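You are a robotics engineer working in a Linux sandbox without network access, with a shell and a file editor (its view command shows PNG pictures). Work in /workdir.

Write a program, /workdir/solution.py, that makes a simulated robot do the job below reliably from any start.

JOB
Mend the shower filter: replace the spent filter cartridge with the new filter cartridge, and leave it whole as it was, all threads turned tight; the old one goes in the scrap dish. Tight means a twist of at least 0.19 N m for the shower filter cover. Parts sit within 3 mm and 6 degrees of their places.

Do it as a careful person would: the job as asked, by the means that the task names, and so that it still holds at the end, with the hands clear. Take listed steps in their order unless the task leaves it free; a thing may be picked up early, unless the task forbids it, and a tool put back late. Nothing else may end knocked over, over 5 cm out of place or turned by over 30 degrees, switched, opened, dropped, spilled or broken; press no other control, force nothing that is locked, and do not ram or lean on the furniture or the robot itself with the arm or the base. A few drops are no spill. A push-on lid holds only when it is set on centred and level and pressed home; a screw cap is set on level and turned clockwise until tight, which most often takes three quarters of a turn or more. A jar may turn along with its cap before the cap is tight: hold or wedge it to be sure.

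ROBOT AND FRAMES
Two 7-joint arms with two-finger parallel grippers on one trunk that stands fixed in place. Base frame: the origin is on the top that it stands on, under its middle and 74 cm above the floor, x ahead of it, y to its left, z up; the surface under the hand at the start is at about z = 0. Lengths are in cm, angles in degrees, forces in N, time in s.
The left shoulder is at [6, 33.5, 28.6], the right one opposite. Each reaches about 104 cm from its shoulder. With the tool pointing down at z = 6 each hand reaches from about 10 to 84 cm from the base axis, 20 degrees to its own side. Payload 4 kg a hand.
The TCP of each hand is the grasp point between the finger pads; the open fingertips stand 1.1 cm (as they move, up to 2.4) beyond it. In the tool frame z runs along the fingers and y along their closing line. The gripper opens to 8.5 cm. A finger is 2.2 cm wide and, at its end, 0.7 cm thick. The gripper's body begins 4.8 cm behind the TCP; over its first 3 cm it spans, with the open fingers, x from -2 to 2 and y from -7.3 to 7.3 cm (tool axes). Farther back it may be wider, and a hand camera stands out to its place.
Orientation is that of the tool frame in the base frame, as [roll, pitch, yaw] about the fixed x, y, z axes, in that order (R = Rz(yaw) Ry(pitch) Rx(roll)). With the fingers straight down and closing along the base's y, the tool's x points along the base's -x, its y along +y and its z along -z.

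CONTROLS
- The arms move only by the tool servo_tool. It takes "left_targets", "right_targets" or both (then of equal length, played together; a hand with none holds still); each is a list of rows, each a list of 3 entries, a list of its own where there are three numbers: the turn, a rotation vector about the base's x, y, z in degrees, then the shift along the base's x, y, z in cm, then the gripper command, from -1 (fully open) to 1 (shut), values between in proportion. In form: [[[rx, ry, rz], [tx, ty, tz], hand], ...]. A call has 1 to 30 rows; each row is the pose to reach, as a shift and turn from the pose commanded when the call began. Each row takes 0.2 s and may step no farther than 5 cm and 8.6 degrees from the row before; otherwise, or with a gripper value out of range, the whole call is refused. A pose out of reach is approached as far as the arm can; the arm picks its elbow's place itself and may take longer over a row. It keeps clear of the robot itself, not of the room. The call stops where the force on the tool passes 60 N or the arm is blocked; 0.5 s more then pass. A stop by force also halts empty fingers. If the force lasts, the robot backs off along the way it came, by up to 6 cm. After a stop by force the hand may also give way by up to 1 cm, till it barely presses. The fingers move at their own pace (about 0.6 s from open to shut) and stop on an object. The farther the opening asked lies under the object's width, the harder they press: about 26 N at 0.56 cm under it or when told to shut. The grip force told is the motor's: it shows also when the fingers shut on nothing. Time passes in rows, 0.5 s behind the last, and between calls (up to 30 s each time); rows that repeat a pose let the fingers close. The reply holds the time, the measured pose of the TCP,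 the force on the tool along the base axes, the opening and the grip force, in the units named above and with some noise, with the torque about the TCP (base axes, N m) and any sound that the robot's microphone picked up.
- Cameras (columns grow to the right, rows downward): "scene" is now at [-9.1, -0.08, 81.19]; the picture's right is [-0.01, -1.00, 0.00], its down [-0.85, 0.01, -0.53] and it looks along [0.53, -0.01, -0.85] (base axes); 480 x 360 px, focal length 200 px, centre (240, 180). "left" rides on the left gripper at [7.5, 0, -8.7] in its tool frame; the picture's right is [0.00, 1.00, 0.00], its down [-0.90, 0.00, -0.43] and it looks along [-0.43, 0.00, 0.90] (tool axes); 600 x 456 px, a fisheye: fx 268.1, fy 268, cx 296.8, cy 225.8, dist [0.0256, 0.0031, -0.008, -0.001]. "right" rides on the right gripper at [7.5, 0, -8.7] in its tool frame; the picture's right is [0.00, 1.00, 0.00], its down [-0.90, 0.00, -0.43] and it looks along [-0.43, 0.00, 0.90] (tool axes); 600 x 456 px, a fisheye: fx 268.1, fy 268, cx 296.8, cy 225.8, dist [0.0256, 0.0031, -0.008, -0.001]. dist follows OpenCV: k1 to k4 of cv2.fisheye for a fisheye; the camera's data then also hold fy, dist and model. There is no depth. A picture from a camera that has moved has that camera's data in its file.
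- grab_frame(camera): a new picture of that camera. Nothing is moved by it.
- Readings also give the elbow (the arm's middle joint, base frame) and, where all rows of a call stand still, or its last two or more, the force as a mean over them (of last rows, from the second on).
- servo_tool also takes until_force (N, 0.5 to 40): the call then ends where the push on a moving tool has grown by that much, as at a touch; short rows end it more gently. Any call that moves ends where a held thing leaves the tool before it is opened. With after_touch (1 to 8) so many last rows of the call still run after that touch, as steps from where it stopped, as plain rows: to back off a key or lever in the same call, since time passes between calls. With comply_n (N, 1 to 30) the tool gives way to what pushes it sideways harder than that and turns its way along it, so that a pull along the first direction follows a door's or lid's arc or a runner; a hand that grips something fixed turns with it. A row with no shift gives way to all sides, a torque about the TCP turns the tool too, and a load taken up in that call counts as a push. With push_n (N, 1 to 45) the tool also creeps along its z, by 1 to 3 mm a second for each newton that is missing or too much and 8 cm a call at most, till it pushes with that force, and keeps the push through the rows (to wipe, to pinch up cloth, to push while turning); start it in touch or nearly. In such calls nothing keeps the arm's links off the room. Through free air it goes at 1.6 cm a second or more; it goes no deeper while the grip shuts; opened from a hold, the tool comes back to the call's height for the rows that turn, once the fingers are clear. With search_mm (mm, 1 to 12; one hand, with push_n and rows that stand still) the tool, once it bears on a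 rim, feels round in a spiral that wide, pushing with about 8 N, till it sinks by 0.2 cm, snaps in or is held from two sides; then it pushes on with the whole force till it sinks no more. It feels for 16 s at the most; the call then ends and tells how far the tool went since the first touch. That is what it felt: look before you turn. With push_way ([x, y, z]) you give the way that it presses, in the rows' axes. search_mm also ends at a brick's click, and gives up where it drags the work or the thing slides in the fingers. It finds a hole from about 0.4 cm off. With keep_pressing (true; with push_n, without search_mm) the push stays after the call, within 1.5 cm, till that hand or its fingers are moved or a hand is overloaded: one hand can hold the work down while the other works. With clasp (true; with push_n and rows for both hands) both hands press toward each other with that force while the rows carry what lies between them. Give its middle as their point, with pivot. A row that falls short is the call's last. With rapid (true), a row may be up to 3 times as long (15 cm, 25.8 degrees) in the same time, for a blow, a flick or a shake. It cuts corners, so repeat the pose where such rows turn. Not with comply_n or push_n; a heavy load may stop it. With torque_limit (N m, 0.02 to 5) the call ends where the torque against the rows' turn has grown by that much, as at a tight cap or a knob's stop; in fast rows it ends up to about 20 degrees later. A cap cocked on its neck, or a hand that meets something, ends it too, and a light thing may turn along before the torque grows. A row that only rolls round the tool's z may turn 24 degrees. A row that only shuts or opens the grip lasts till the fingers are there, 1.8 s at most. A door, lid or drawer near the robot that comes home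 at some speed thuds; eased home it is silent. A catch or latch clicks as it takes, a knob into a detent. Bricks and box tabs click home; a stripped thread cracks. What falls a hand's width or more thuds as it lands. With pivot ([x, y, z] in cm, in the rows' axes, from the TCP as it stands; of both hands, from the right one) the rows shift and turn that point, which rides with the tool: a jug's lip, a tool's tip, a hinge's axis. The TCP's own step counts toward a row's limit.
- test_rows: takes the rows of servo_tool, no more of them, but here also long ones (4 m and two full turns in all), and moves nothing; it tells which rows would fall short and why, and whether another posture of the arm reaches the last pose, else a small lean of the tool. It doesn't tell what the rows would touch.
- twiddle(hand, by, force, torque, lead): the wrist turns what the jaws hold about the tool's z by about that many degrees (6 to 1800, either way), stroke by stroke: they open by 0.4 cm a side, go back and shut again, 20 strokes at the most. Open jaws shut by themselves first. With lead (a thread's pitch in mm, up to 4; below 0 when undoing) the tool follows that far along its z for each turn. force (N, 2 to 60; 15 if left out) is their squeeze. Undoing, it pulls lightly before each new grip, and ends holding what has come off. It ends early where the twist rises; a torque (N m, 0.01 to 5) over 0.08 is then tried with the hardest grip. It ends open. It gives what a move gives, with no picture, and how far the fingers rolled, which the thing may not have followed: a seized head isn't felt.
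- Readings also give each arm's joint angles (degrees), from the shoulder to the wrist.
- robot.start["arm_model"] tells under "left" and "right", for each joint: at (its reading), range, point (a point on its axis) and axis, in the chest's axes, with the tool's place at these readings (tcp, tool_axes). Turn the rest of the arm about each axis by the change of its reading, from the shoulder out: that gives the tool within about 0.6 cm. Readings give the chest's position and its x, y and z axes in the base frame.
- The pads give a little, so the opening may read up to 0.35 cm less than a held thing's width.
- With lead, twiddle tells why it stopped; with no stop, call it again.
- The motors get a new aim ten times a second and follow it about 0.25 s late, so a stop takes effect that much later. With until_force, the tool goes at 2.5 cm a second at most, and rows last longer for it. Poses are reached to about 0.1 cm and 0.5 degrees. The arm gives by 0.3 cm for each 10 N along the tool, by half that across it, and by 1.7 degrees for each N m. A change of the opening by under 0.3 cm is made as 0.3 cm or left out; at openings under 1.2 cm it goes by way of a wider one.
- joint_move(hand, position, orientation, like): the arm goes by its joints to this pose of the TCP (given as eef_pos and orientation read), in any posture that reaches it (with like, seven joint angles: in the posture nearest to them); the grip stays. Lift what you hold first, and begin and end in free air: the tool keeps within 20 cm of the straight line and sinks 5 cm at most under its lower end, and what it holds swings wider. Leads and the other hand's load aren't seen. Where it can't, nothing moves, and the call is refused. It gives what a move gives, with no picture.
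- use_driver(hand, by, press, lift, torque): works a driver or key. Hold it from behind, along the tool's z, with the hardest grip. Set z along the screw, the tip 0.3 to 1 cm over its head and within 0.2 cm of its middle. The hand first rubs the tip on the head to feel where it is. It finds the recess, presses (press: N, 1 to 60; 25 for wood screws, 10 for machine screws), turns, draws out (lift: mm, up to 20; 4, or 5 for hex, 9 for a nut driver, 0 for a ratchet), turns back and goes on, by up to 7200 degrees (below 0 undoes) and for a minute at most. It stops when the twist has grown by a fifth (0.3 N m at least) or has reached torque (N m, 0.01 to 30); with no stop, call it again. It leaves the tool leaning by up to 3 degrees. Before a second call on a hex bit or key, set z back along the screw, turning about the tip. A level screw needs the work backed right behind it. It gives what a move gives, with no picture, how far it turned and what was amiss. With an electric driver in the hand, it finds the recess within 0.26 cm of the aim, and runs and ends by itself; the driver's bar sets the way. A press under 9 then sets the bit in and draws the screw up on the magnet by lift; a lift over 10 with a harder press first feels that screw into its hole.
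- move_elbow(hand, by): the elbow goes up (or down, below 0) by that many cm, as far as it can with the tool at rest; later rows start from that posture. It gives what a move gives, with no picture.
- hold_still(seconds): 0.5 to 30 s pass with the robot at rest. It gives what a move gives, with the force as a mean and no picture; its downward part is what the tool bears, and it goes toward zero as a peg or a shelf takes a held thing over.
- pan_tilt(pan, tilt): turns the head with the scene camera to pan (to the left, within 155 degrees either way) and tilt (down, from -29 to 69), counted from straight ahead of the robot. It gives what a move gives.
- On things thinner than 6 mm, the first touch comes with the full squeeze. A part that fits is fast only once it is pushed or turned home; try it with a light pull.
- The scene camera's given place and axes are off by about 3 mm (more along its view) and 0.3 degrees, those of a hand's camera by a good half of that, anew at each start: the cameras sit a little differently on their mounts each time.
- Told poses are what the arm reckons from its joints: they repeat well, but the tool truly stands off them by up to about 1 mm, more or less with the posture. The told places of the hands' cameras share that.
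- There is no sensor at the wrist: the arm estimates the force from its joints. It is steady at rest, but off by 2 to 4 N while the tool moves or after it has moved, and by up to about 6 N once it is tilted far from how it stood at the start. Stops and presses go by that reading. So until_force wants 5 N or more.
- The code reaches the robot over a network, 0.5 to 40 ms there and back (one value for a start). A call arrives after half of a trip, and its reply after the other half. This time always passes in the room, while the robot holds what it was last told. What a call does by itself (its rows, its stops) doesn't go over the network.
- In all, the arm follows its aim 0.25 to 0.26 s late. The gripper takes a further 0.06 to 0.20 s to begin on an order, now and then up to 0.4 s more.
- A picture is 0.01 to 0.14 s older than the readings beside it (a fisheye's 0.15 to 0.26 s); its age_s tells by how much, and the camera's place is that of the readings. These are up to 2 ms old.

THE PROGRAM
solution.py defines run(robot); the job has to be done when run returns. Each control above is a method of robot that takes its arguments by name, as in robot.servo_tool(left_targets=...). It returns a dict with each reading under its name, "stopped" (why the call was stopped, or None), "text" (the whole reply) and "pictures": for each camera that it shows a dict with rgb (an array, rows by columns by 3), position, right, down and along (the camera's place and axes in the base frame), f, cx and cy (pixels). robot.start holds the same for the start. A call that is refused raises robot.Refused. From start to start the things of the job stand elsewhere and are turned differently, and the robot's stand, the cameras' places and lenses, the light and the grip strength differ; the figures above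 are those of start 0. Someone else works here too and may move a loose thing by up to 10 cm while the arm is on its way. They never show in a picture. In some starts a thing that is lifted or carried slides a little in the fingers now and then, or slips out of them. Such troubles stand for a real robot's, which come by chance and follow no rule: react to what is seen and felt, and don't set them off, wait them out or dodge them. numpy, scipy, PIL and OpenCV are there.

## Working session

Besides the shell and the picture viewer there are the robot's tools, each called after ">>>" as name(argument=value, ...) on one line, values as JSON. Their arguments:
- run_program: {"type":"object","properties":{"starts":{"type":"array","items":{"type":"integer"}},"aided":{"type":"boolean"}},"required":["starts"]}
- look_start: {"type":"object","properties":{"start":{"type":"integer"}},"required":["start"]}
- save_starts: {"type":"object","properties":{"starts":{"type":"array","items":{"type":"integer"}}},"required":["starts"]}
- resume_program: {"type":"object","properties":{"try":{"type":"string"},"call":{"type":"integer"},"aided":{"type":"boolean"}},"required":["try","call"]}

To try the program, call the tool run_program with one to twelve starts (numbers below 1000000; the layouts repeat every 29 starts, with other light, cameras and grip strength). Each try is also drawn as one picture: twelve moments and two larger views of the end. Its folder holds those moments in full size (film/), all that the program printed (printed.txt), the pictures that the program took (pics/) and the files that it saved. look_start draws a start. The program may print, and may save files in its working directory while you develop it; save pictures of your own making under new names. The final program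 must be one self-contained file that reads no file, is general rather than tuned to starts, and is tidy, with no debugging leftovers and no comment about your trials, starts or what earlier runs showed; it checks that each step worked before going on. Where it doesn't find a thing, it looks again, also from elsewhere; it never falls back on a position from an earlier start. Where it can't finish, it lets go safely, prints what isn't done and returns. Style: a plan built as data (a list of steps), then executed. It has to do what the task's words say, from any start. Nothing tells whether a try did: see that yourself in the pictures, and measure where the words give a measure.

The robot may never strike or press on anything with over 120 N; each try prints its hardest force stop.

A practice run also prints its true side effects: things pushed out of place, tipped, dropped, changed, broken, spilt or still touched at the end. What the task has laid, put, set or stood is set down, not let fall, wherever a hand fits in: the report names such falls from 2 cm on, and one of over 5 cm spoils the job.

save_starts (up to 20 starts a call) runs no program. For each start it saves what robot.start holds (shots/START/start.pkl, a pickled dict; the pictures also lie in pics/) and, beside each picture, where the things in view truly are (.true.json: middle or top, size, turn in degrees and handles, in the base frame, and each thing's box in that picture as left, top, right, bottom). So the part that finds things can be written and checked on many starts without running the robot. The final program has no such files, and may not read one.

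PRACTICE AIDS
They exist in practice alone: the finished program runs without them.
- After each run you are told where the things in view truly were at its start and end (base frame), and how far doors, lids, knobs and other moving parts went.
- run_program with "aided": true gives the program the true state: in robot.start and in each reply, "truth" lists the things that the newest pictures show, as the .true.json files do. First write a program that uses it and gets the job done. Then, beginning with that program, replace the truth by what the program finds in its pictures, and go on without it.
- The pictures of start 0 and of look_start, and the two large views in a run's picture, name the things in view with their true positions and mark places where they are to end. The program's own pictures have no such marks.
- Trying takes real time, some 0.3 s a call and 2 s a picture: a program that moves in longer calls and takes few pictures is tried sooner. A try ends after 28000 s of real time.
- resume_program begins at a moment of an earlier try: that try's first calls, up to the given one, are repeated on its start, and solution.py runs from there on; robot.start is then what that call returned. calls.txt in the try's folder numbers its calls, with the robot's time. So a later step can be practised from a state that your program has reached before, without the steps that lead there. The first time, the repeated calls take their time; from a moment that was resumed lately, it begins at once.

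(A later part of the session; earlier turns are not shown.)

>>> run_program(starts=[1,2,14,6], aided=true)

```text
start 1: the program ran to its end; ended at 478 s after 306 calls; force stops 0; side effects: none; picture: runs/031_start1/film.png
truly, at the start (base frame, cm): new filter cartridge middle [40.6, 1.3, 2.9], turned -143.0 degrees; shower filter cover middle [55.8, -13.5, 6.8], turned 135.0 degrees; scrap top [25.7, 15.8, 1.3], turned 135.0 degrees; shower filter leaflet middle [33.6, -27.0, 13.3], turned 127.0 degrees; scrap dish middle [25.7, 15.8, 2.2], turned 135.0 degrees; shower filter work board middle [41.4, -2.5, 0.9], turned 135.0 degrees; shower filter base middle [55.8, -13.5, 4.8], turned 135.0 degrees
truly, at the end (base frame, cm): new filter cartridge middle [56.0, -13.6, 4.7], turned -144.0 degrees; shower filter cover middle [56.0, -13.6, 6.8], turned 169.0 degrees; spent filter cartridge middle [26.3, 15.7, 3.3], turned 173.0 degrees; scrap top [25.9, 15.7, 1.3], turned 135.0 degrees; scrap dish middle [25.9, 15.7, 2.2], turned 135.0 degrees; shower filter work board middle [41.6, -2.6, 0.9], turned 135.0 degrees
The filter has its new cartridge and is tight; the spent one is in the dish.

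start 2: the program ran to its end; ended at 463 s after 312 calls; force stops 0; side effects: none; picture: runs/031_start2/film.png
truly, at the start (base frame, cm): new filter cartridge middle [42.5, -2.0, 2.4], turned -175.0 degrees; shower filter cover middle [25.4, -9.8, 6.8], turned 45.0 degrees; scrap top [54.7, 20.3, 1.3], turned 45.0 degrees; shower filter leaflet middle [24.8, 25.8, 13.3], turned 52.0 degrees; scrap dish middle [54.7, 20.3, 2.2], turned 45.0 degrees; shower filter work board middle [36.4, 4.6, 0.9], turned 45.0 degrees; shower filter base middle [25.4, -9.8, 4.8], turned 45.0 degrees
truly, at the end (base frame, cm): shower filter cover middle [25.3, -9.8, 6.8], turned 86.0 degrees; spent filter cartridge middle [54.6, 19.8, 3.3], turned 45.0 degrees; scrap top [54.6, 20.3, 1.3], turned 45.0 degrees; scrap dish middle [54.6, 20.3, 2.2], turned 45.0 degrees; shower filter leaflet middle [24.8, 25.8, 13.3], turned 52.0 degrees; shower filter work board middle [36.3, 4.6, 0.9], turned 45.0 degrees
The filter has its new cartridge and is tight; the spent one is in the dish.

start 14: the program ran to its end; ended at 699 s after 502 calls; force stops 0; side effects: none; picture: runs/031_start14/film.png
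truly, at the start (base frame, cm): new filter cartridge middle [39.7, -7.8, 2.9], turned 154.0 degrees; shower filter cover middle [31.0, -9.9, 6.8], turned 0.0 degrees; scrap top [73.0, -9.3, 1.3], turned 0.0 degrees; shower filter leaflet middle [60.8, 12.7, 13.3], turned 3.0 degrees; shower filter work board middle [49.0, -7.5, 0.9], turned 0.0 degrees; scrap dish middle [73.0, -9.3, 2.2], turned 0.0 degrees; shower filter base middle [31.0, -9.9, 4.8], turned 0.0 degrees
truly, at the end (base frame, cm): new filter cartridge middle [31.0, -9.9, 4.7], turned 44.0 degrees; shower filter cover middle [31.0, -9.9, 6.8], turned 49.0 degrees; spent filter cartridge middle [73.2, -9.7, 3.3], turned -5.0 degrees; scrap top [73.0, -9.3, 1.3], turned 0.0 degrees; scrap dish middle [73.0, -9.3, 2.2], turned 0.0 degrees; shower filter leaflet middle [61.0, 12.7, 13.3], turned 3.0 degrees; shower filter work board middle [49.0, -7.5, 0.9], turned 0.0 degrees; shower filter base middle [31.0, -9.9, 4.8], turned -1.0 degrees
take the screen off and put it aside: the seal slipped out of the fingers
pull the spent cartridge off and put it in the dish: the seal slipped out of the fingers
screw the cover on tight: the cover slipped out of the fingers
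The filter has its new cartridge and is tight; the spent one is in the dish.

start 6: the program ran to its end; ended at 496 s after 335 calls; force stops 0; side effects: none; picture: runs/031_start6/film.png
truly, at the start (base frame, cm): new filter cartridge middle [21.1, 0.8, 2.9], turned -18.0 degrees; shower filter cover middle [20.1, 19.0, 6.8], turned -90.0 degrees; scrap top [20.7, -23.0, 1.3], turned -90.0 degrees; shower filter leaflet middle [48.2, -5.9, 13.3], turned -90.0 degrees; shower filter work board middle [22.5, 1.0, 0.9], turned -90.0 degrees; shower filter base middle [20.1, 19.0, 4.8], turned -90.0 degrees; scrap dish middle [20.7, -23.0, 2.2], turned -90.0 degrees
truly, at the end (base frame, cm): new filter cartridge middle [20.0, 19.1, 4.7], turned -18.0 degrees; shower filter cover middle [20.0, 19.0, 6.8], turned -71.0 degrees; spent filter cartridge middle [19.8, -23.2, 3.3], turned 135.0 degrees; scrap top [20.6, -23.0, 1.3], turned -90.0 degrees; scrap dish middle [20.6, -23.0, 2.2], turned -90.0 degrees; shower filter work board middle [22.4, 1.0, 0.9], turned -90.0 degrees; shower filter leaflet middle [48.2, -5.9, 13.3], turned -90.0 degrees; shower filter base middle [20.0, 19.0, 4.8], turned -91.0 degrees
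screw the cover on tight: the cover slid in the fingers
The filter has its new cartridge and is tight; the spent one is in the dish.
```

```bash
cd /workdir && cat runs/031_start14/trace.txt | cut -c1-210
```

```text
== find the filter and the dish 0.0
     7.9 #0 find_dish<find_board [72.81 -8.93] 0.72 
     7.9 #0 find_board<find_bench (array([49.23, -7.3 ,  0.  ]), np.float64(359.89238726188785), array([72.81, -8.93,  0.  ])) 
    17.8 #1 find_post<find_filter cover [31.09 -9.88] 0.81 err [ 0.09  0.02 -4.8 ] tilt 0
    19.6 #2 find_post<find_filter cover [31.03 -9.9 ] 0.77 err [ 0.03 -0.   -4.8 ] tilt 0
    21.2 #3 find_post<find_filter cover [31.07 -9.86] 0.73 err [ 0.07  0.04 -4.8 ] tilt 0
    23.6 #4 find_post<find_filter cover [ 30.96 -10.04] 0.66 err [-0.04 -0.14 -4.8 ] tilt 0
    28.2 #5 find_post<find_filter cover [ 31.15 -10.06] 0.59 err [ 0.15 -0.16 -4.8 ] tilt 0
    28.2 #5 calibrate<find_filter [31.05 -9.99  0.  ] mount [ 0.08  0.07 -0.06  0.05  0.01  0.  ] err [ 0.05 -0.09 -4.8 ] tilt 0
== find the new cartridge 28.2
    31.3 #6 find_dish<see_dish [72.65 -9.  ] 0.82 err [-0.35  0.3  -2.2 ] tilt 0
    31.3 #6 find_loose<search new cartridge n1 [39.68 -7.89  2.9 ] tilt 0 dir 0 s 0.83 err [-0.02 -0.09  0.  ] tilt 0
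    34.1 #7 find_loose<search new cartridge n2 [39.73 -7.86  2.9 ] tilt 0 dir 0 s 0.80 err [ 0.03 -0.06  0.  ] tilt 0
== unscrew the cover and put it aside 34.1
    36.1 #8 find_post<straddle cover [ 31.04 -10.03] 0.57 err [ 0.04 -0.13 -4.8 ] tilt 0
    44.6 #8 stroke<unscrew 285 T -0.14 grip 35 gap 5.71
    55.2 #8 stroke<unscrew 285 T 0.08 grip 35 gap 5.80
    66.2 #8 stroke<unscrew 285 T -0.01 grip 36 gap 5.77
    76.9 #8 stroke<unscrew 285 T 0.05 grip 36 gap 5.68
    77.7 #8 close_on<unscrew cover gap 5.68 force 36 at [ 31.05  -9.99   8.27 185.44   0.     0.  ]
    79.6 #9 find_held<see_held cover free [-0.03 -0.    0.61] pitch 0 s 0.57 was [-0.02  0.    0.56] true (array([0.05, 0.02, 0.55]), 0)
    79.6 #9 base_shows<unscrew True 0.45 0.34
    79.6 #9 free_spot<put_aside [ 51.55 -11.23] 150
    85.7 #9 feel_down<set_down True over -0.04
    88.3 #10 find_loose<sight cover n1 [ 51.58 -11.33   5.  ] tilt 0 dir 0 s 0.68 err [ 0.08 -0.03  0.  ] tilt 0
== pull the seal off and put it aside 88.3
    90.7 #11 find_dish<see_dish [68.74 -8.03] 0.33 err [-4.26  1.27 -2.2 ] tilt 0
    90.7 #11 find_loose<refresh new cartridge n1 [39.71 -7.93  2.9 ] tilt 0 dir 0 s 0.80 err [ 0.01 -0.13  0.  ] tilt 0
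    93.1 #12 find_dish<see_dish [70.31 -9.89] 0.47 err [-2.69 -0.59 -2.2 ] tilt 0
    93.1 #12 find_loose<refresh new cartridge n1 [39.73 -7.93  2.9 ] tilt 0 dir 0 s 0.80 err [ 0.03 -0.13  0.  ] tilt 0
    93.1 #12 find_loose<refresh cover n1 [ 51.54 -11.34   5.  ] tilt 0 dir 0 s 0.63 err [ 0.04 -0.04  0.  ] tilt 0
    93.1 #12 find_loose<sight new cartridge n1 [39.73 -7.93  2.9 ] tilt 0 dir 0 s 0.80 err [ 0.03 -0.13  0.  ] tilt 0
    98.6 #13 find_loose<sight new cartridge n2 [39.73 -7.95  2.9 ] tilt 0 dir 0 s 0.79 err [ 0.03 -0.15  0.  ] tilt 0
   106.3 #13 close_on<grasp new cartridge gap 4.09 force 36 at [39.67 -7.97  4.41 44.89  0.    0.  ]
   106.3 #14 find_held<seen_offset new cartridge x [0.1  0.   1.54] pitch 0 s 0.72 was [0.02 0.   1.54] true (array([ 0.04, -0.04,  1.54]), 0)
   107.8 #15 find_held<seen_offset new cartridge x [0.11 0.   1.54] pitch 0 s 0.75 was [0.02 0.   1.54] true (array([0.08, 0.  , 1.52]), 0)
   107.8 #15 free_spot<make_room [20.06 -3.97] -60
   115.0 #15 feel_down<set_down True over 0.15
   117.4 #16 find_loose<sight new cartridge n1 [20.1 -4.1  2.9] tilt 0 dir 0 s 0.85 err [-0.  -0.1  0. ] tilt 0
   119.1 #17 find_loose<refresh new cartridge n1 [20.1  -4.13  2.9 ] tilt 0 dir 0 s 0.81 err [-0.   -0.13  0.  ] tilt 0
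   119.1 #17 find_loose<sight new cartridge n1 [20.1  -4.13  2.9 ] tilt 0 dir 0 s 0.81 err [-0.   -0.13  0.  ] tilt 0
   121.5 #18 find_loose<sight new cartridge n2 [20.09 -4.09  2.9 ] tilt 0 dir 0 s 0.83 err [-0.01 -0.09  0.  ] tilt 0
   129.7 #18 close_on<grasp new cartridge gap 4.00 force 36 at [ 20.04  -4.     4.44 -60.11   0.     0.  ]
   129.7 #19 find_held<seen_offset new cartridge x [0.22 0.   1.61] pitch -0 s 0.73 was [ 0.12 -0.    1.61] true (array([0.08, 0.07, 1.61]), 0)
   131.2 #20 find_held<seen_offset new cartridge x [0.22 0.   1.61] pitch -0 s 0.74 was [ 0.12 -0.    1.61] true (array([0.08, 0.06, 1.54]), 0)
   131.2 #20 free_spot<make_room [20.06 -3.97] -60
   135.3 #20 feel_down<set_down True over -0.01
   137.7 #21 find_loose<sight new cartridge n1 [19.97 -4.06  2.9 ] tilt 0 dir 0 s 0.85 err [-0.03 -0.06  0.  ] tilt 0
   153.1 #21 hold_base<pull_off [  31.17   -9.3     3.9  -100.    -64.01   11.29] J [-20.  98. -68. 123. -42. -13. 149.]
   154.4 #22 find_post<see_post seal [ 31.04 -10.15] 0.86 err [ 0.04 -0.15 -4.8 ] tilt 0
   157.3 #22 close_on<pull_off seal gap 2.93 force 36 at [  31.04  -10.15   10.1  -100.      0.      0.  ]
   161.3 #23 find_held<see_held seal free [0.01 0.   2.13] pitch 0 s 0.70 was [ 0.02 -0.    2.09] true (array([-0.15,  0.01,  2.12]), 0)
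   164.9 #23 go<release_base left ok False p [32.5  -2.19  6.33] F [-3.  -2.  -1.1] J [-29.  86. -62. 127. -42.  -0. 147.]  []
   170.0 #23 free_spot<put_aside [41.06 -4.01] -90
   175.0 #23 feel_down<set_down True over -0.05
   177.1 #24 find_loose<sight seal n1 [41.07 -3.93  1.35] tilt 0 dir 0 s 0.83 err [-0.03 -0.13 -0.05] tilt 0
== take the screen off and put it aside 177.1
   180.6 #25 find_loose<refresh new cartridge n1 [19.97 -4.06  2.9 ] tilt 0 dir 0 s 0.83 err [-0.03 -0.06  0.  ] tilt 0
   180.6 #25 find_loose<refresh seal n1 [41.05 -3.93  1.35] tilt 0 dir 0 s 0.85 err [-0.05 -0.13 -0.05] tilt 0
   183.1 #26 find_loose<refresh new cartridge n1 [ 25.83 -11.11   3.  ] tilt 90 dir 106 s 0.46 err [ 5.83 -7.11  0.1 ] tilt 0
   183.1 #26 find_loose<refresh seal n1 [41.07 -3.92  1.35] tilt 0 dir 0 s 0.88 err [-0.03 -0.12 -0.05] tilt 0
   183.1 #26 find_loose<sight seal n1 [41.07 -3.92  1.35] tilt 0 dir 0 s 0.88 err [-0.03 -0.12 -0.05] tilt 0
   187.5 #27 find_loose<sight seal n2 [41.08 -3.93  1.35] tilt 0 dir 0 s 0.85 err [-0.02 -0.13 -0.05] tilt 0
   193.4 #27 close_on<grasp seal gap 2.75 force 13 at [ 41.08  -3.93   3.4  -90.11  -0.     0.  ]
   193.4 #28 find_held<seen_offset seal x [-0.03 -0.    2.08] pitch 0 s 0.61 was [-0.07  0.    2.08] true (array([-0.2 ,  0.09,  2.03]), 0)
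   195.0 #29 find_held<seen_offset seal x [0.01 0.   2.08] pitch 0 s 0.58 was [-0.07  0.    2.08] true (array([-0.23,  0.02,  2.07]), 0)
   195.0 #29 free_spot<make_room [41.06 -4.01] -90
   199.1 #29 feel_down<set_down True over -0.01
   201.2 #30 find_loose<sight seal n1 [41.08 -4.08  1.35] tilt 0 dir 0 s 0.83 err [-0.02 -0.18 -0.05] tilt 0
   203.0 #31 find_dish<see_dish [70.37 -9.08] 0.55 err [-2.63  0.22 -2.2 ] tilt 0
   203.0 #31 find_loose<refresh cover n1 [ 51.55 -11.33   5.  ] tilt 0 dir 0 s 0.60 err [ 0.05 -0.03  0.  ] tilt 0
   203.0 #31 find_loose<refresh new cartridge n1 [19.89 -4.07  2.9 ] tilt 0 dir 0 s 0.76 err [-0.11 -0.07  0.  ] tilt 0
   203.0 #31 find_loose<refresh seal n1 [41.11 -4.05  1.35] tilt 0 dir 0 s 0.86 err [ 0.01 -0.15 -0.05] tilt 0
   203.0 #31 find_loose<sight seal n1 [41.1  -4.05  1.35] tilt 0 dir 0 s 0.86 err [ 0.   -0.15 -0.05] tilt 0
   206.3 #32 find_loose<sight seal n2 [41.11 -4.04  1.35] tilt 0 dir 0 s 0.85 err [ 0.01 -0.14 -0.05] tilt 0
   211.8 #32 close_on<grasp seal gap 2.75 force 11 at [ 41.11  -4.04   3.4  -90.11  -0.     0.  ]
   211.8 #33 find_held<seen_offset seal x [0.07 0.   2.07] pitch -0 s 0.63 was [0.02 0.   2.07] true (array([-0.12,  0.02,  2.02]), 0)
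   213.1 #33 go<move right ok False p [41.09 -4.04  5.89] F [-0.2  0.   0.3] J [  46.   38.   11.  104.  -11.   38. -120.] stopped in row 4 (right hand): the held thing left the tool; the commanded pose is now 
!! 214.0 take the screen off and put it aside: the seal slipped out of the fingers
   216.8 #34 find_dish<see_dish [72.21 -9.7 ] 0.65 err [-0.79 -0.4  -2.2 ] tilt 0
   216.8 #34 find_loose<search seal n1 [41.04 -3.98  1.35] tilt 0 dir 0 s 0.90 err [ 0.04 -0.08 -0.05] tilt 0
   219.1 #35 find_loose<search seal n2 [41.04 -4.03  1.35] tilt 0 dir 0 s 0.88 err [ 0.04 -0.13 -0.05] tilt 0
   222.6 #36 find_loose<refresh new cartridge n1 [19.93 -4.04  2.9 ] tilt 0 dir 0 s 0.83 err [-0.07 -0.04  0.  ] tilt 0
   222.6 #36 find_loose<refresh seal n1 [41.04 -4.05  1.35] tilt 0 dir 0 s 0.84 err [ 0.04 -0.15 -0.05] tilt 0
   225.2 #37 find_loose<refresh new cartridge n1 [ 27.33 -10.6    3.  ] tilt 90 dir 106 s 0.41 err [ 7.33 -6.6   0.1 ] tilt 0
   225.2 #37 find_loose<refresh seal n1 [41.01 -4.03  1.35] tilt 0 dir 0 s 0.88 err [ 0.01 -0.13 -0.05] tilt 0
   225.2 #37 find_loose<sight seal n1 [41.01 -4.03  1.35] tilt 0 dir 0 s 0.88 err [ 0.01 -0.13 -0.05] tilt 0
   229.5 #38 find_loose<sight seal n2 [41.05 -4.07  1.35] tilt 0 dir 0 s 0.85 err [ 0.05 -0.17 -0.05] tilt 0
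   236.4 #38 close_on<grasp seal gap 2.73 force 13 at [ 41.04  -4.13   3.39 -90.11   0.     0.  ]
   236.4 #39 find_held<seen_offset seal x [0.01 0.   2.05] pitch 0 s 0.60 was [-0.02 -0.    2.05] true (array([-0.2 ,  0.05,  2.  ]), 0)
   237.9 #40 find_held<seen_offset seal x [0.06 0.   2.05] pitch 0 s 0.56 was [-0.02 -0.    2.05] true (array([-0.12, -0.  ,  2.03]), 0)
   237.9 #40 free_spot<make_room [41.06 -4.01] -90
   241.9 #40 feel_down<set_down True over 0.01
   244.0 #41 find_loose<sight seal n1 [41.05 -4.    1.35] tilt 0 dir 0 s 0.82 err [ 0.05 -0.1  -0.05] tilt 0
   245.8 #42 find_dish<see_dish [70.34 -9.68] 0.56 err [-2.66 -0.38 -2.2 ] tilt 0
   245.8 #42 find_loose<refresh cover n1 [ 51.49 -11.32   5.  ] tilt 0 dir 0 s 0.59 err [-0.01 -0.02  0.  ] tilt 0
   245.8 #42 find_loose<refresh new cartridge n1 [19.89 -4.04  2.9 ] tilt 0 dir 0 s 0.76 err [-0.11 -0.04  0.  ] tilt 0
   245.8 #42 find_loose<refresh seal n1 [41.02 -4.01  1.35] tilt 0 dir 0 s 0.87 err [ 0.02 -0.11 -0.05] tilt 0
   245.8 #42 find_loose<sight seal n1 [41.02 -4.01  1.35] tilt 0 dir 0 s 0.87 err [ 0.02 -0.11 -0.05] tilt 0
   248.7 #43 find_loose<sight seal n2 [41.06 -4.02  1.35] tilt 0 dir 0 s 0.85 err [ 0.06 -0.12 -0.05] tilt 0
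   255.9 #43 close_on<grasp seal gap 2.73 force 11 at [ 40.98  -4.06   3.41 -90.11   0.     0.  ]
   255.9 #44 find_held<seen_offset seal x [0.06 0.   2.03] pitch -0 s 0.61 was [ 0.02 -0.    2.03] true (array([-0.11,  0.08,  1.98]), 1)
   257.4 #45 find_held<seen_offset seal x [0.05 0.   2.03] pitch -0 s 0.59 was [ 0.02 -0.    2.03] true (array([-0.12,  0.07,  2.  ]), 1)
   257.4 #45 free_spot<make_room [41.06 -4.01] -90
   261.5 #45 feel_down<set_down True over 0.00
   263.5 #46 find_loose<sight seal n1 [41.08 -3.97  1.35] tilt 0 dir 0 s 0.82 err [-0.02 -0.17 -0.05] tilt 0
   281.5 #46 hold_base<pull_off [  31.16   -9.46    3.9  -100.    -64.01   11.29] J [-20.  98. -69. 123. -43. -13. 150.]
   282.8 #47 find_post<see_post sediment screen [ 31.06 -10.18] 0.75 err [-0.04 -0.18 -4.8 ] tilt 0
   286.8 #47 close_on<pull_off sediment screen gap 3.71 force 36 at [  31.06  -10.18    9.12 -100.      0.      0.  ]
   291.5 #48 find_held<see_held sediment screen free [-0.06 -0.    1.95] pitch -0 s 0.90 was [-0.03  0.    1.95] true (array([-0.16, -0.03,  1.93]), 0)
   295.1 #48 go<release_base left ok False p [32.45 -2.4   6.25] F [-2.7 -2.6 -0.2] J [-28.  86. -62. 126. -44.  -0. 148.]  []
   300.2 #48 free_spot<put_aside [60.56 -4.04] -75
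   307.0 #48 feel_down<set_down True over 0.01
   309.0 #49 find_loose<sight sediment screen n1 [60.51 -4.11  1.35] tilt 0 dir 0 s 0.86 err [ 0.01 -0.21 -0.05] tilt 0
== pull the spent cartridge off and put it in the dish 309.0
   312.2 #50 find_loose<refresh new cartridge n1 [19.93 -4.06  2.9 ] tilt 0 dir 0 s 0.84 err [-0.07 -0.06  0.  ] tilt 0
   312.2 #50 find_loose<refresh seal n1 [41.04 -3.97  1.35] tilt 0 dir 0 s 0.85 err [-0.06 -0.17 -0.05] tilt 0
   314.5 #51 find_loose<refresh seal n1 [41.08 -3.94  1.35] tilt 0 dir 0 s 0.88 err [-0.02 -0.14 -0.05] tilt 0
   314.5 #51 find_loose<sight seal n1 [41.08 -3.94  1.35] tilt 0 dir 0 s 0.88 err [-0.02 -0.14 -0.05] tilt 0
   318.9 #52 find_loose<sight seal n2 [41.07 -3.95  1.35] tilt 0 dir 0 s 0.85 err [-0.03 -0.15 -0.05] tilt 0
   325.7 #52 close_on<grasp seal gap 2.73 force 13 at [ 41.04  -4.01   3.43 -90.11   0.     0.  ]
   325.7 #53 find_held<seen_offset seal x [0.11 0.   2.14] pitch -0 s 0.61 was [0.09 0.   2.14] true (array([-0.06,  0.08,  2.09]), 0)
   327.2 #54 find_held<seen_offset seal x [0.13 0.   2.14] pitch -0 s 0.62 was [0.09 0.   2.14] true (array([-0.02,  0.01,  2.1 ]), 0)
   327.2 #54 free_spot<make_room [41.06 -4.01] -90
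   331.2 #54 feel_down<set_down True over -0.01
   333.4 #55 find_loose<sight seal n1 [41.   -3.91  1.35] tilt 0 dir 0 s 0.82 err [ 0.   -0.11 -0.05] tilt 0
   335.2 #56 find_dish<see_dish [70.37 -9.72] 0.52 err [-2.63 -0.42 -2.2 ] tilt 0
   335.2 #56 find_loose<refresh cover n1 [ 51.49 -11.34   5.  ] tilt 0 dir 0 s 0.57 err [-0.01 -0.04  0.  ] tilt 0
   335.2 #56 find_loose<refresh new cartridge n1 [20.08 -4.11  2.9 ] tilt 0 dir 0 s 0.75 err [ 0.08 -0.11  0.  ] tilt 0
   335.2 #56 find_loose<refresh sediment screen n1 [60.33 -4.02  1.35] tilt 0 dir 0 s 0.70 err [-0.17 -0.12 -0.05] tilt 0
   335.2 #56 find_loose<refresh seal n1 [41.01 -3.89  1.35] tilt 0 dir 0 s 0.86 err [ 0.01 -0.09 -0.05] tilt 0
   335.2 #56 find_loose<sight seal n1 [41.01 -3.89  1.35] tilt 0 dir 0 s 0.86 err [ 0.01 -0.09 -0.05] tilt 0
   338.2 #57 find_loose<sight seal n2 [40.99 -3.87  1.35] tilt 0 dir 0 s 0.84 err [-0.01 -0.07 -0.05] tilt 0
   345.4 #57 close_on<grasp seal gap 2.73 force 12 at [ 40.97  -3.84   3.39 -90.11   0.     0.  ]
   345.4 #58 find_held<seen_offset seal x [0.03 0.   2.08] pitch 0 s 0.61 was [-0.02  0.    2.08] true (array([-0.09,  0.04,  2.03]), 0)
   346.9 #59 find_held<seen_offset seal x [0.04 0.   2.08] pitch 0 s 0.60 was [-0.02  0.    2.08] true (array([-0.1 ,  0.01,  2.08]), 0)
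   346.9 #59 free_spot<make_room [41.06 -4.01] -90
   353.5 #59 feel_down<set_down True over 0.75
!! 354.8 pull the spent cartridge off and put it in the dish: the seal slipped out of the fingers
   357.8 #60 find_dish<see_dish [71.76 -9.72] 0.70 err [-1.24 -0.42 -2.2 ] tilt 0
   357.8 #60 find_loose<search seal n1 [41.09 -3.96  1.35] tilt 0 dir 0 s 0.91 err [-0.01 -0.06 -0.05] tilt 0
   359.9 #61 find_loose<search seal n2 [41.1  -3.97  1.35] tilt 0 dir 0 s 0.89 err [-0.   -0.07 -0.05] tilt 0
   363.4 #62 find_loose<refresh new cartridge n1 [19.96 -4.04  2.9 ] tilt 0 dir 0 s 0.84 err [-0.04 -0.04  0.  ] tilt 0
   363.4 #62 find_loose<refresh seal n1 [41.08 -3.99  1.35] tilt 0 dir 0 s 0.85 err [-0.02 -0.09 -0.05] tilt 0
   365.8 #63 find_loose<refresh new cartridge n1 [31.   -7.37  2.24] tilt 86 dir -92 s 0.42 err [11.   -3.37 -0.66] tilt 0
   365.8 #63 find_loose<refresh seal n1 [41.14 -3.97  1.35] tilt 0 dir 0 s 0.89 err [ 0.04 -0.07 -0.05] tilt 0
   365.8 #63 find_loose<sight seal n1 [41.14 -3.97  1.35] tilt 0 dir 0 s 0.89 err [ 0.04 -0.07 -0.05] tilt 0
   370.1 #64 find_loose<sight seal n2 [41.12 -4.01  1.35] tilt 0 dir 0 s 0.85 err [ 0.02 -0.11 -0.05] tilt 0
   376.1 #64 close_on<grasp seal gap 2.73 force 10 at [ 41.12  -4.01   3.4  -90.11  -0.     0.  ]
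   376.1 #65 find_held<seen_offset seal x [0.06 0.   2.02] pitch 0 s 0.63 was [ 0.02 -0.    2.02] true (array([-0.09,  0.02,  1.97]), 0)
   377.6 #66 find_held<seen_offset seal x [0.11 0.   2.02] pitch 0 s 0.62 was [ 0.02 -0.    2.02] true (array([-0.1 ,  0.06,  1.99]), 0)
   377.6 #66 free_spot<make_room [41.06 -4.01] -90
   381.6 #66 feel_down<set_down True over -0.00
   383.7 #67 find_loose<sight seal n1 [41.04 -4.04  1.35] tilt 0 dir 0 s 0.83 err [ 0.04 -0.14 -0.05] tilt 0
   385.5 #68 find_dish<see_dish [70.25 -9.12] 0.53 err [-2.75  0.18 -2.2 ] tilt 0
   385.5 #68 find_loose<refresh cover n1 [ 51.52 -11.35   5.  ] tilt 0 dir 0 s 0.58 err [ 0.02 -0.05  0.  ] tilt 0
   385.5 #68 find_loose<refresh new cartridge n1 [20.06 -4.12  2.9 ] tilt 0 dir 0 s 0.75 err [ 0.06 -0.12  0.  ] tilt 0
   385.5 #68 find_loose<refresh sediment screen n1 [60.33 -4.    1.35] tilt 0 dir 0 s 0.71 err [-0.17 -0.1  -0.05] tilt 0
   385.5 #68 find_loose<refresh seal n1 [41.03 -4.01  1.35] tilt 0 dir 0 s 0.86 err [ 0.03 -0.11 -0.05] tilt 0
   385.5 #68 find_loose<sight seal n1 [41.03 -4.    1.35] tilt 0 dir 0 s 0.86 err [ 0.03 -0.1  -0.05] tilt 0
   388.9 #69 find_loose<sight seal n2 [41.03 -4.    1.35] tilt 0 dir 0 s 0.84 err [ 0.03 -0.1  -0.05] tilt 0
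   396.1 #69 close_on<grasp seal gap 2.73 force 10 at [ 41.01  -4.     3.42 -90.11   0.     0.  ]
   396.1 #70 find_held<seen_offset seal x [0.15 0.   2.07] pitch -0 s 0.63 was [0.07 0.   2.07] true (array([-0.03,  0.05,  2.02]), 0)
   397.6 #71 find_held<seen_offset seal x [0.09 0.   2.07] pitch -0 s 0.62 was [0.07 0.   2.07] true (array([-0.08,  0.  ,  2.04]), 0)
   397.6 #71 free_spot<make_room [41.06 -4.01] -90
   401.8 #71 feel_down<set_down True over -0.01
   404.1 #72 find_loose<sight seal n1 [41.09 -4.02  1.35] tilt 0 dir 0 s 0.81 err [-0.01 -0.12 -0.05] tilt 0
   419.5 #72 hold_base<pull_off [  31.19   -9.49    3.9  -100.    -64.01   11.29] J [-19.  98. -69. 123. -42. -14. 149.]
   420.8 #73 find_post<see_post spent cartridge [ 31.06 -10.18] 0.75 err [-0.04 -0.18 -4.8 ] tilt 0
   426.3 #73 close_on<pull_off spent cartridge gap 4.12 force 36 at [  31.14  -10.23    7.59 -100.      0.      0.  ]
   433.0 #73 close_on<pull_off spent cartridge gap 4.09 force 36 at [  31.14  -10.23    8.19 -100.      0.      0.  ]
   440.5 #74 find_held<see_held spent cartridge free [-0.06 -0.    1.55] pitch 1 s 0.63 was [-0.06  0.    1.58] true (array([-0.19,  0.02,  1.5 ]), 0)
   443.4 #74 go<release_base left ok False p [32.49 -2.29  6.27] F [-2.8 -2.8 -1.6] J [-28.  86. -62. 127. -43.  -1. 147.]  []
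   453.0 #75 find_dish<see_dish [73.3  -9.88] 0.76 err [ 0.3  -0.58 -2.2 ] tilt 0
   458.5 #75 feel_down<set_down True over 0.04
   460.7 #76 find_loose<sight spent cartridge n1 [73.17 -9.85  3.3 ] tilt 0 dir 0 s 0.82 err [-0.03 -0.15  0.  ] tilt 0
== fit the new cartridge 460.7
   465.1 #77 find_loose<refresh new cartridge n1 [19.97 -4.1   2.9 ] tilt 0 dir 0 s 0.82 err [-0.03 -0.1   0.  ] tilt 0
   465.1 #77 find_loose<refresh seal n1 [40.88 -3.96  1.35] tilt 0 dir 0 s 0.84 err [-0.22 -0.06 -0.05] tilt 0
   465.1 #77 find_loose<sight new cartridge n1 [19.97 -4.1   2.9 ] tilt 0 dir 0 s 0.82 err [-0.03 -0.1   0.  ] tilt 0
   467.6 #78 find_loose<sight new cartridge n2 [19.96 -4.1   2.9 ] tilt 0 dir 0 s 0.84 err [-0.04 -0.1   0.  ] tilt 0
   474.3 #78 close_on<grasp new cartridge gap 4.00 force 36 at [ 19.96  -4.1    4.42 -60.11  -0.     0.  ]
   474.3 #79 find_held<seen_offset new cartridge x [0.03 0.   1.53] pitch -0 s 0.75 was [-0.05 -0.    1.53] true (array([-0.08,  0.03,  1.53]), 0)
   475.9 #80 find_held<seen_offset new cartridge x [0.08 0.   1.53] pitch -0 s 0.73 was [-0.05 -0.    1.53] true (array([-0.06,  0.04,  1.5 ]), 0)
   478.3 #81 find_held<seen_offset new cartridge x [0.03 0.   1.53] pitch -0 s 0.72 was [-0.05 -0.    1.53] true (array([-0.1 ,  0.1 ,  1.51]), 0)
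   478.3 #81 find_post<see_post None [ 31.01 -10.18] 0.86 err [ 0.01 -0.18 -4.8 ] tilt 0
   480.0 #82 find_held<seen_offset new cartridge x [0.06 0.   1.53] pitch -0 s 0.72 was [-0.05 -0.    1.53] true (array([-0.08,  0.01,  1.51]), 0)
   485.3 #82 feel_down<put_on True over 5.61
   495.6 #82 push_down<put_on over 0.09
   506.6 #82 feel_down<press_home True over 0.09
   509.8 #82 push_down<press_home over 0.48
   511.1 #83 find_post<see_post new cartridge [ 31.11 -10.2 ] 0.74 err [ 0.11 -0.2  -4.8 ] tilt 0
== put the screen back 511.1
   513.8 #84 find_dish<see_dish [72.61 -9.86] 0.47 err [-0.39 -0.56 -2.2 ] tilt 0
   513.8 #84 find_loose<refresh cover n1 [ 51.56 -11.38   5.  ] tilt 0 dir 0 s 0.70 err [ 0.06 -0.08  0.  ] tilt 0
   513.8 #84 find_loose<refresh sediment screen n1 [60.41 -4.04  1.35] tilt 0 dir 0 s 0.76 err [-0.09 -0.14 -0.05] tilt 0
   513.8 #84 find_loose<refresh seal n1 [41.18 -4.    1.35] tilt 0 dir 0 s 0.84 err [ 0.08 -0.1  -0.05] tilt 0
   513.8 #84 find_loose<sight sediment screen n1 [60.4  -4.04  1.35] tilt 0 dir 0 s 0.76 err [-0.1  -0.14 -0.05] tilt 0
   517.4 #85 find_loose<sight sediment screen n2 [60.44 -4.05  1.35] tilt 0 dir 0 s 0.81 err [-0.06 -0.15 -0.05] tilt 0
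   524.2 #85 close_on<grasp sediment screen gap 3.77 force 36 at [ 60.42  -3.99   3.29 -90.11   0.     0.  ]
   524.2 #86 find_held<seen_offset sediment screen x [0.07 0.   1.92] pitch -0 s 0.86 was [ 0.04 -0.    1.92] true (array([-0.12,  0.04,  1.87]), 0)
   525.7 #87 find_held<seen_offset sediment screen x [0.02 0.   1.92] pitch -0 s 0.86 was [ 0.04 -0.    1.92] true (array([-0.06,  0.03,  1.95]), 0)
   529.8 #88 find_held<seen_offset sediment screen x [0.07 0.   1.92] pitch -0 s 0.84 was [ 0.04 -0.    1.92] true (array([-0.09, -0.01,  1.86]), 0)
   529.8 #88 find_post<see_post new cartridge [ 31.06 -10.18] 0.79 err [ 0.06 -0.18 -4.8 ] tilt 0
   531.6 #89 find_held<seen_offset sediment screen x [0.02 0.   1.92] pitch -0 s 0.87 was [ 0.04 -0.    1.92] true (array([-0.1 ,  0.05,  1.91]), 0)
   535.2 #89 feel_down<put_on True over -0.02
   541.5 #89 feel_down<press_home True over 0.02
   544.1 #89 push_down<press_home over 0.50
   545.2 #90 find_post<see_post sediment screen [ 31.05 -10.21] 0.70 err [ 0.05 -0.21 -4.8 ] tilt 0
== put the seal back 545.2
   547.1 #91 find_dish<see_dish [70.41 -9.59] 0.54 err [-2.59 -0.29 -2.2 ] tilt 0
   547.1 #91 find_loose<refresh cover n1 [ 51.52 -11.27   5.  ] tilt 0 dir 0 s 0.60 err [0.02 0.03 0.  ] tilt 0
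   547.1 #91 find_loose<refresh seal n1 [41.14 -3.94  1.35] tilt 0 dir 0 s 0.86 err [ 0.04 -0.04 -0.05] tilt 0
   547.1 #91 find_loose<sight seal n1 [41.14 -3.93  1.35] tilt 0 dir 0 s 0.86 err [ 0.04 -0.03 -0.05] tilt 0
   550.0 #92 find_loose<sight seal n2 [41.13 -3.99  1.35] tilt 0 dir 0 s 0.83 err [ 0.03 -0.09 -0.05] tilt 0
   555.5 #92 close_on<grasp seal gap 2.73 force 12 at [ 41.13  -3.99   3.4  -90.11  -0.     0.  ]
   555.5 #93 find_held<seen_offset seal x [0.07 0.   2.04] pitch -0 s 0.61 was [-0.03  0.    2.04] true (array([-0.13,  0.03,  1.99]), 0)
   557.0 #94 find_held<seen_offset seal x [0.07 0.   2.04] pitch -0 s 0.61 was [-0.03  0.    2.04] true (array([-0.18,  0.04,  2.09]), 0)
   559.5 #95 find_held<seen_offset seal x [-0.   -0.    2.04] pitch -0 s 0.61 was [-0.03  0.    2.04] true (array([-0.19, -0.01,  2.07]), 0)
   559.5 #95 find_post<see_post sediment screen [ 31.13 -10.14] 0.79 err [ 0.13 -0.14 -4.8 ] tilt 0
   561.3 #96 find_held<seen_offset seal x [-0.07 -0.    2.04] pitch -0 s 0.51 was [-0.03  0.    2.04] true (array([-0.19,  0.  ,  2.05]), 0)
   566.6 #96 feel_down<put_on True over 0.80
   569.8 #96 push_down<put_on over 0.06
   575.8 #96 feel_down<press_home True over 0.08
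   579.0 #96 push_down<press_home over 0.45
   580.1 #97 find_post<see_post seal [ 31.1  -10.13] 0.84 err [-0.   -0.13 -4.8 ] tilt 0
== screw the cover on tight 580.1
   582.4 #98 find_dish<see_dish [72.42 -9.67] 0.66 err [-0.58 -0.37 -2.2 ] tilt 0
   582.4 #98 find_loose<refresh cover n1 [ 51.53 -11.33   5.  ] tilt 0 dir 0 s 0.76 err [ 0.03 -0.03  0.  ] tilt 0
   582.4 #98 find_loose<refresh spent cartridge n1 [72.99 -9.73  3.3 ] tilt 0 dir 0 s 0.84 err [-0.21 -0.03  0.  ] tilt 0
   582.4 #98 find_loose<sight cover n1 [ 51.53 -11.34   5.  ] tilt 0 dir 0 s 0.76 err [ 0.03 -0.04  0.  ] tilt 0
   585.4 #99 find_loose<sight cover n2 [ 51.56 -11.35   5.  ] tilt 0 dir 0 s 0.69 err [ 0.06 -0.05  0.  ] tilt 0
   595.3 #99 close_on<grasp cover gap 5.80 force 35 at [ 51.59 -11.35   5.53 -90.11   0.     0.  ]
   595.3 #100 find_held<seen_offset cover x [0.12 0.   0.54] pitch -0 s 0.62 was [ 0.06 -0.    0.54] true (array([0.01, 0.04, 0.54]), 0)
   596.9 #101 find_held<seen_offset cover x [0.13 0.   0.54] pitch -0 s 0.63 was [ 0.06 -0.    0.54] true (array([-0.04,  0.04,  0.54]), 0)
   599.0 #101 go<move right ok False p [38.27 -7.22 13.04] F [0.6 1.6 0.6] J [  57.   28.   26.  109.  -16.   47. -113.] stopped in row 8 (right hand): the held thing left the tool; the commanded pose is now th
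!! 600.3 screw the cover on tight: the cover slipped out of the fingers
   602.3 #102 find_post<recover cover [ 31.3  -10.96] 0.30 err [ 0.2  -0.96 -4.8 ] tilt 0
   602.3 #102 find_post<recover seal [ 31.12 -10.11] 0.88 err [ 0.02 -0.11 -4.8 ] tilt 0
   604.3 #103 find_dish<see_dish [71.67 -9.54] 0.56 err [-1.33 -0.24 -2.2 ] tilt 0
   604.3 #103 find_loose<search cover n1 [40.17 -9.12  5.  ] tilt 0 dir 0 s 0.79 err [ 0.07 -0.02  0.  ] tilt 0
   608.3 #104 find_loose<search cover n2 [40.17 -9.14  5.  ] tilt 0 dir 0 s 0.78 err [ 0.07 -0.04  0.  ] tilt 0
   610.4 #105 find_dish<see_dish [70.37 -9.65] 0.61 err [-2.63 -0.35 -2.2 ] tilt 0
   610.4 #105 find_loose<refresh cover n1 [40.18 -9.18  5.  ] tilt 0 dir 0 s 0.78 err [ 0.08 -0.08  0.  ] tilt 0
   610.4 #105 find_loose<sight cover n1 [40.18 -9.17  5.  ] tilt 0 dir 0 s 0.78 err [ 0.08 -0.07  0.  ] tilt 0
   614.3 #106 find_loose<sight cover n2 [40.19 -9.18  5.  ] tilt 0 dir 0 s 0.74 err [ 0.09 -0.08  0.  ] tilt 0
   624.3 #106 close_on<grasp cover gap 5.71 force 36 at [ 40.26  -9.24   5.53 -30.11   0.     0.  ]
   624.3 #107 find_held<seen_offset cover x [-0.06 -0.    0.55] pitch 0 s 0.50 was [-0.08 -0.    0.55] true (array([-0.15,  0.04,  0.55]), 0)
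   625.8 #108 find_held<seen_offset cover x [-0.09 -0.    0.55] pitch 0 s 0.50 was [-0.08 -0.    0.55] true (array([-0.21, -0.01,  0.59]), 0)
   628.5 #109 find_held<seen_offset cover x [-0.04 -0.    0.55] pitch 0 s 0.50 was [-0.08 -0.    0.55] true (array([-0.16,  0.01,  0.55]), 0)
   628.5 #109 find_post<see_post seal [ 31.17 -10.08] 0.90 err [ 0.07 -0.08 -4.8 ] tilt 0
   630.4 #110 find_held<seen_offset cover x [-0.07 -0.    0.55] pitch 0 s 0.55 was [-0.08 -0.    0.55] true (array([-0.23,  0.04,  0.57]), 0)
   636.0 #110 feel_down<put_on True over 0.02
   640.2 #111 find_post<straddle cover [ 31.12 -10.09] 0.71 err [ 0.02 -0.09 -4.8 ] tilt 0
   654.3 #111 stroke<tighten -285 T 0.10 grip 35 gap 5.80
   665.1 #111 stroke<tighten -285 T 0.23 grip 35 gap 5.71
   675.6 #111 stroke<tighten -285 T 0.04 grip 36 gap 5.77
   686.6 #111 stroke<tighten -285 T 0.88 grip 34 gap 5.68
   693.2 #111 feel_down<tighten True over 0.00
== see that the spent cartridge is in the dish 693.9
   697.0 #112 find_dish<see_dish [72.85 -9.74] 0.84 err [-0.15 -0.44 -2.2 ] tilt 0
   697.0 #112 find_loose<refresh spent cartridge n1 [73.2  -9.72  3.3 ] tilt 0 dir 0 s 0.82 err [ 0.   -0.02  0.  ] tilt 0
   697.0 #112 find_loose<sight spent cartridge n1 [73.2  -9.72  3.3 ] tilt 0 dir 0 s 0.82 err [ 0.   -0.02  0.  ] tilt 0
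   697.0 #112 find_dish<see_dish [72.85 -9.73] 0.83 err [-0.15 -0.43 -2.2 ] tilt 0
!! 697.0 The filter has its new cartridge and is tight; the spent one is in the dish.
== take the hands away 697.0
```

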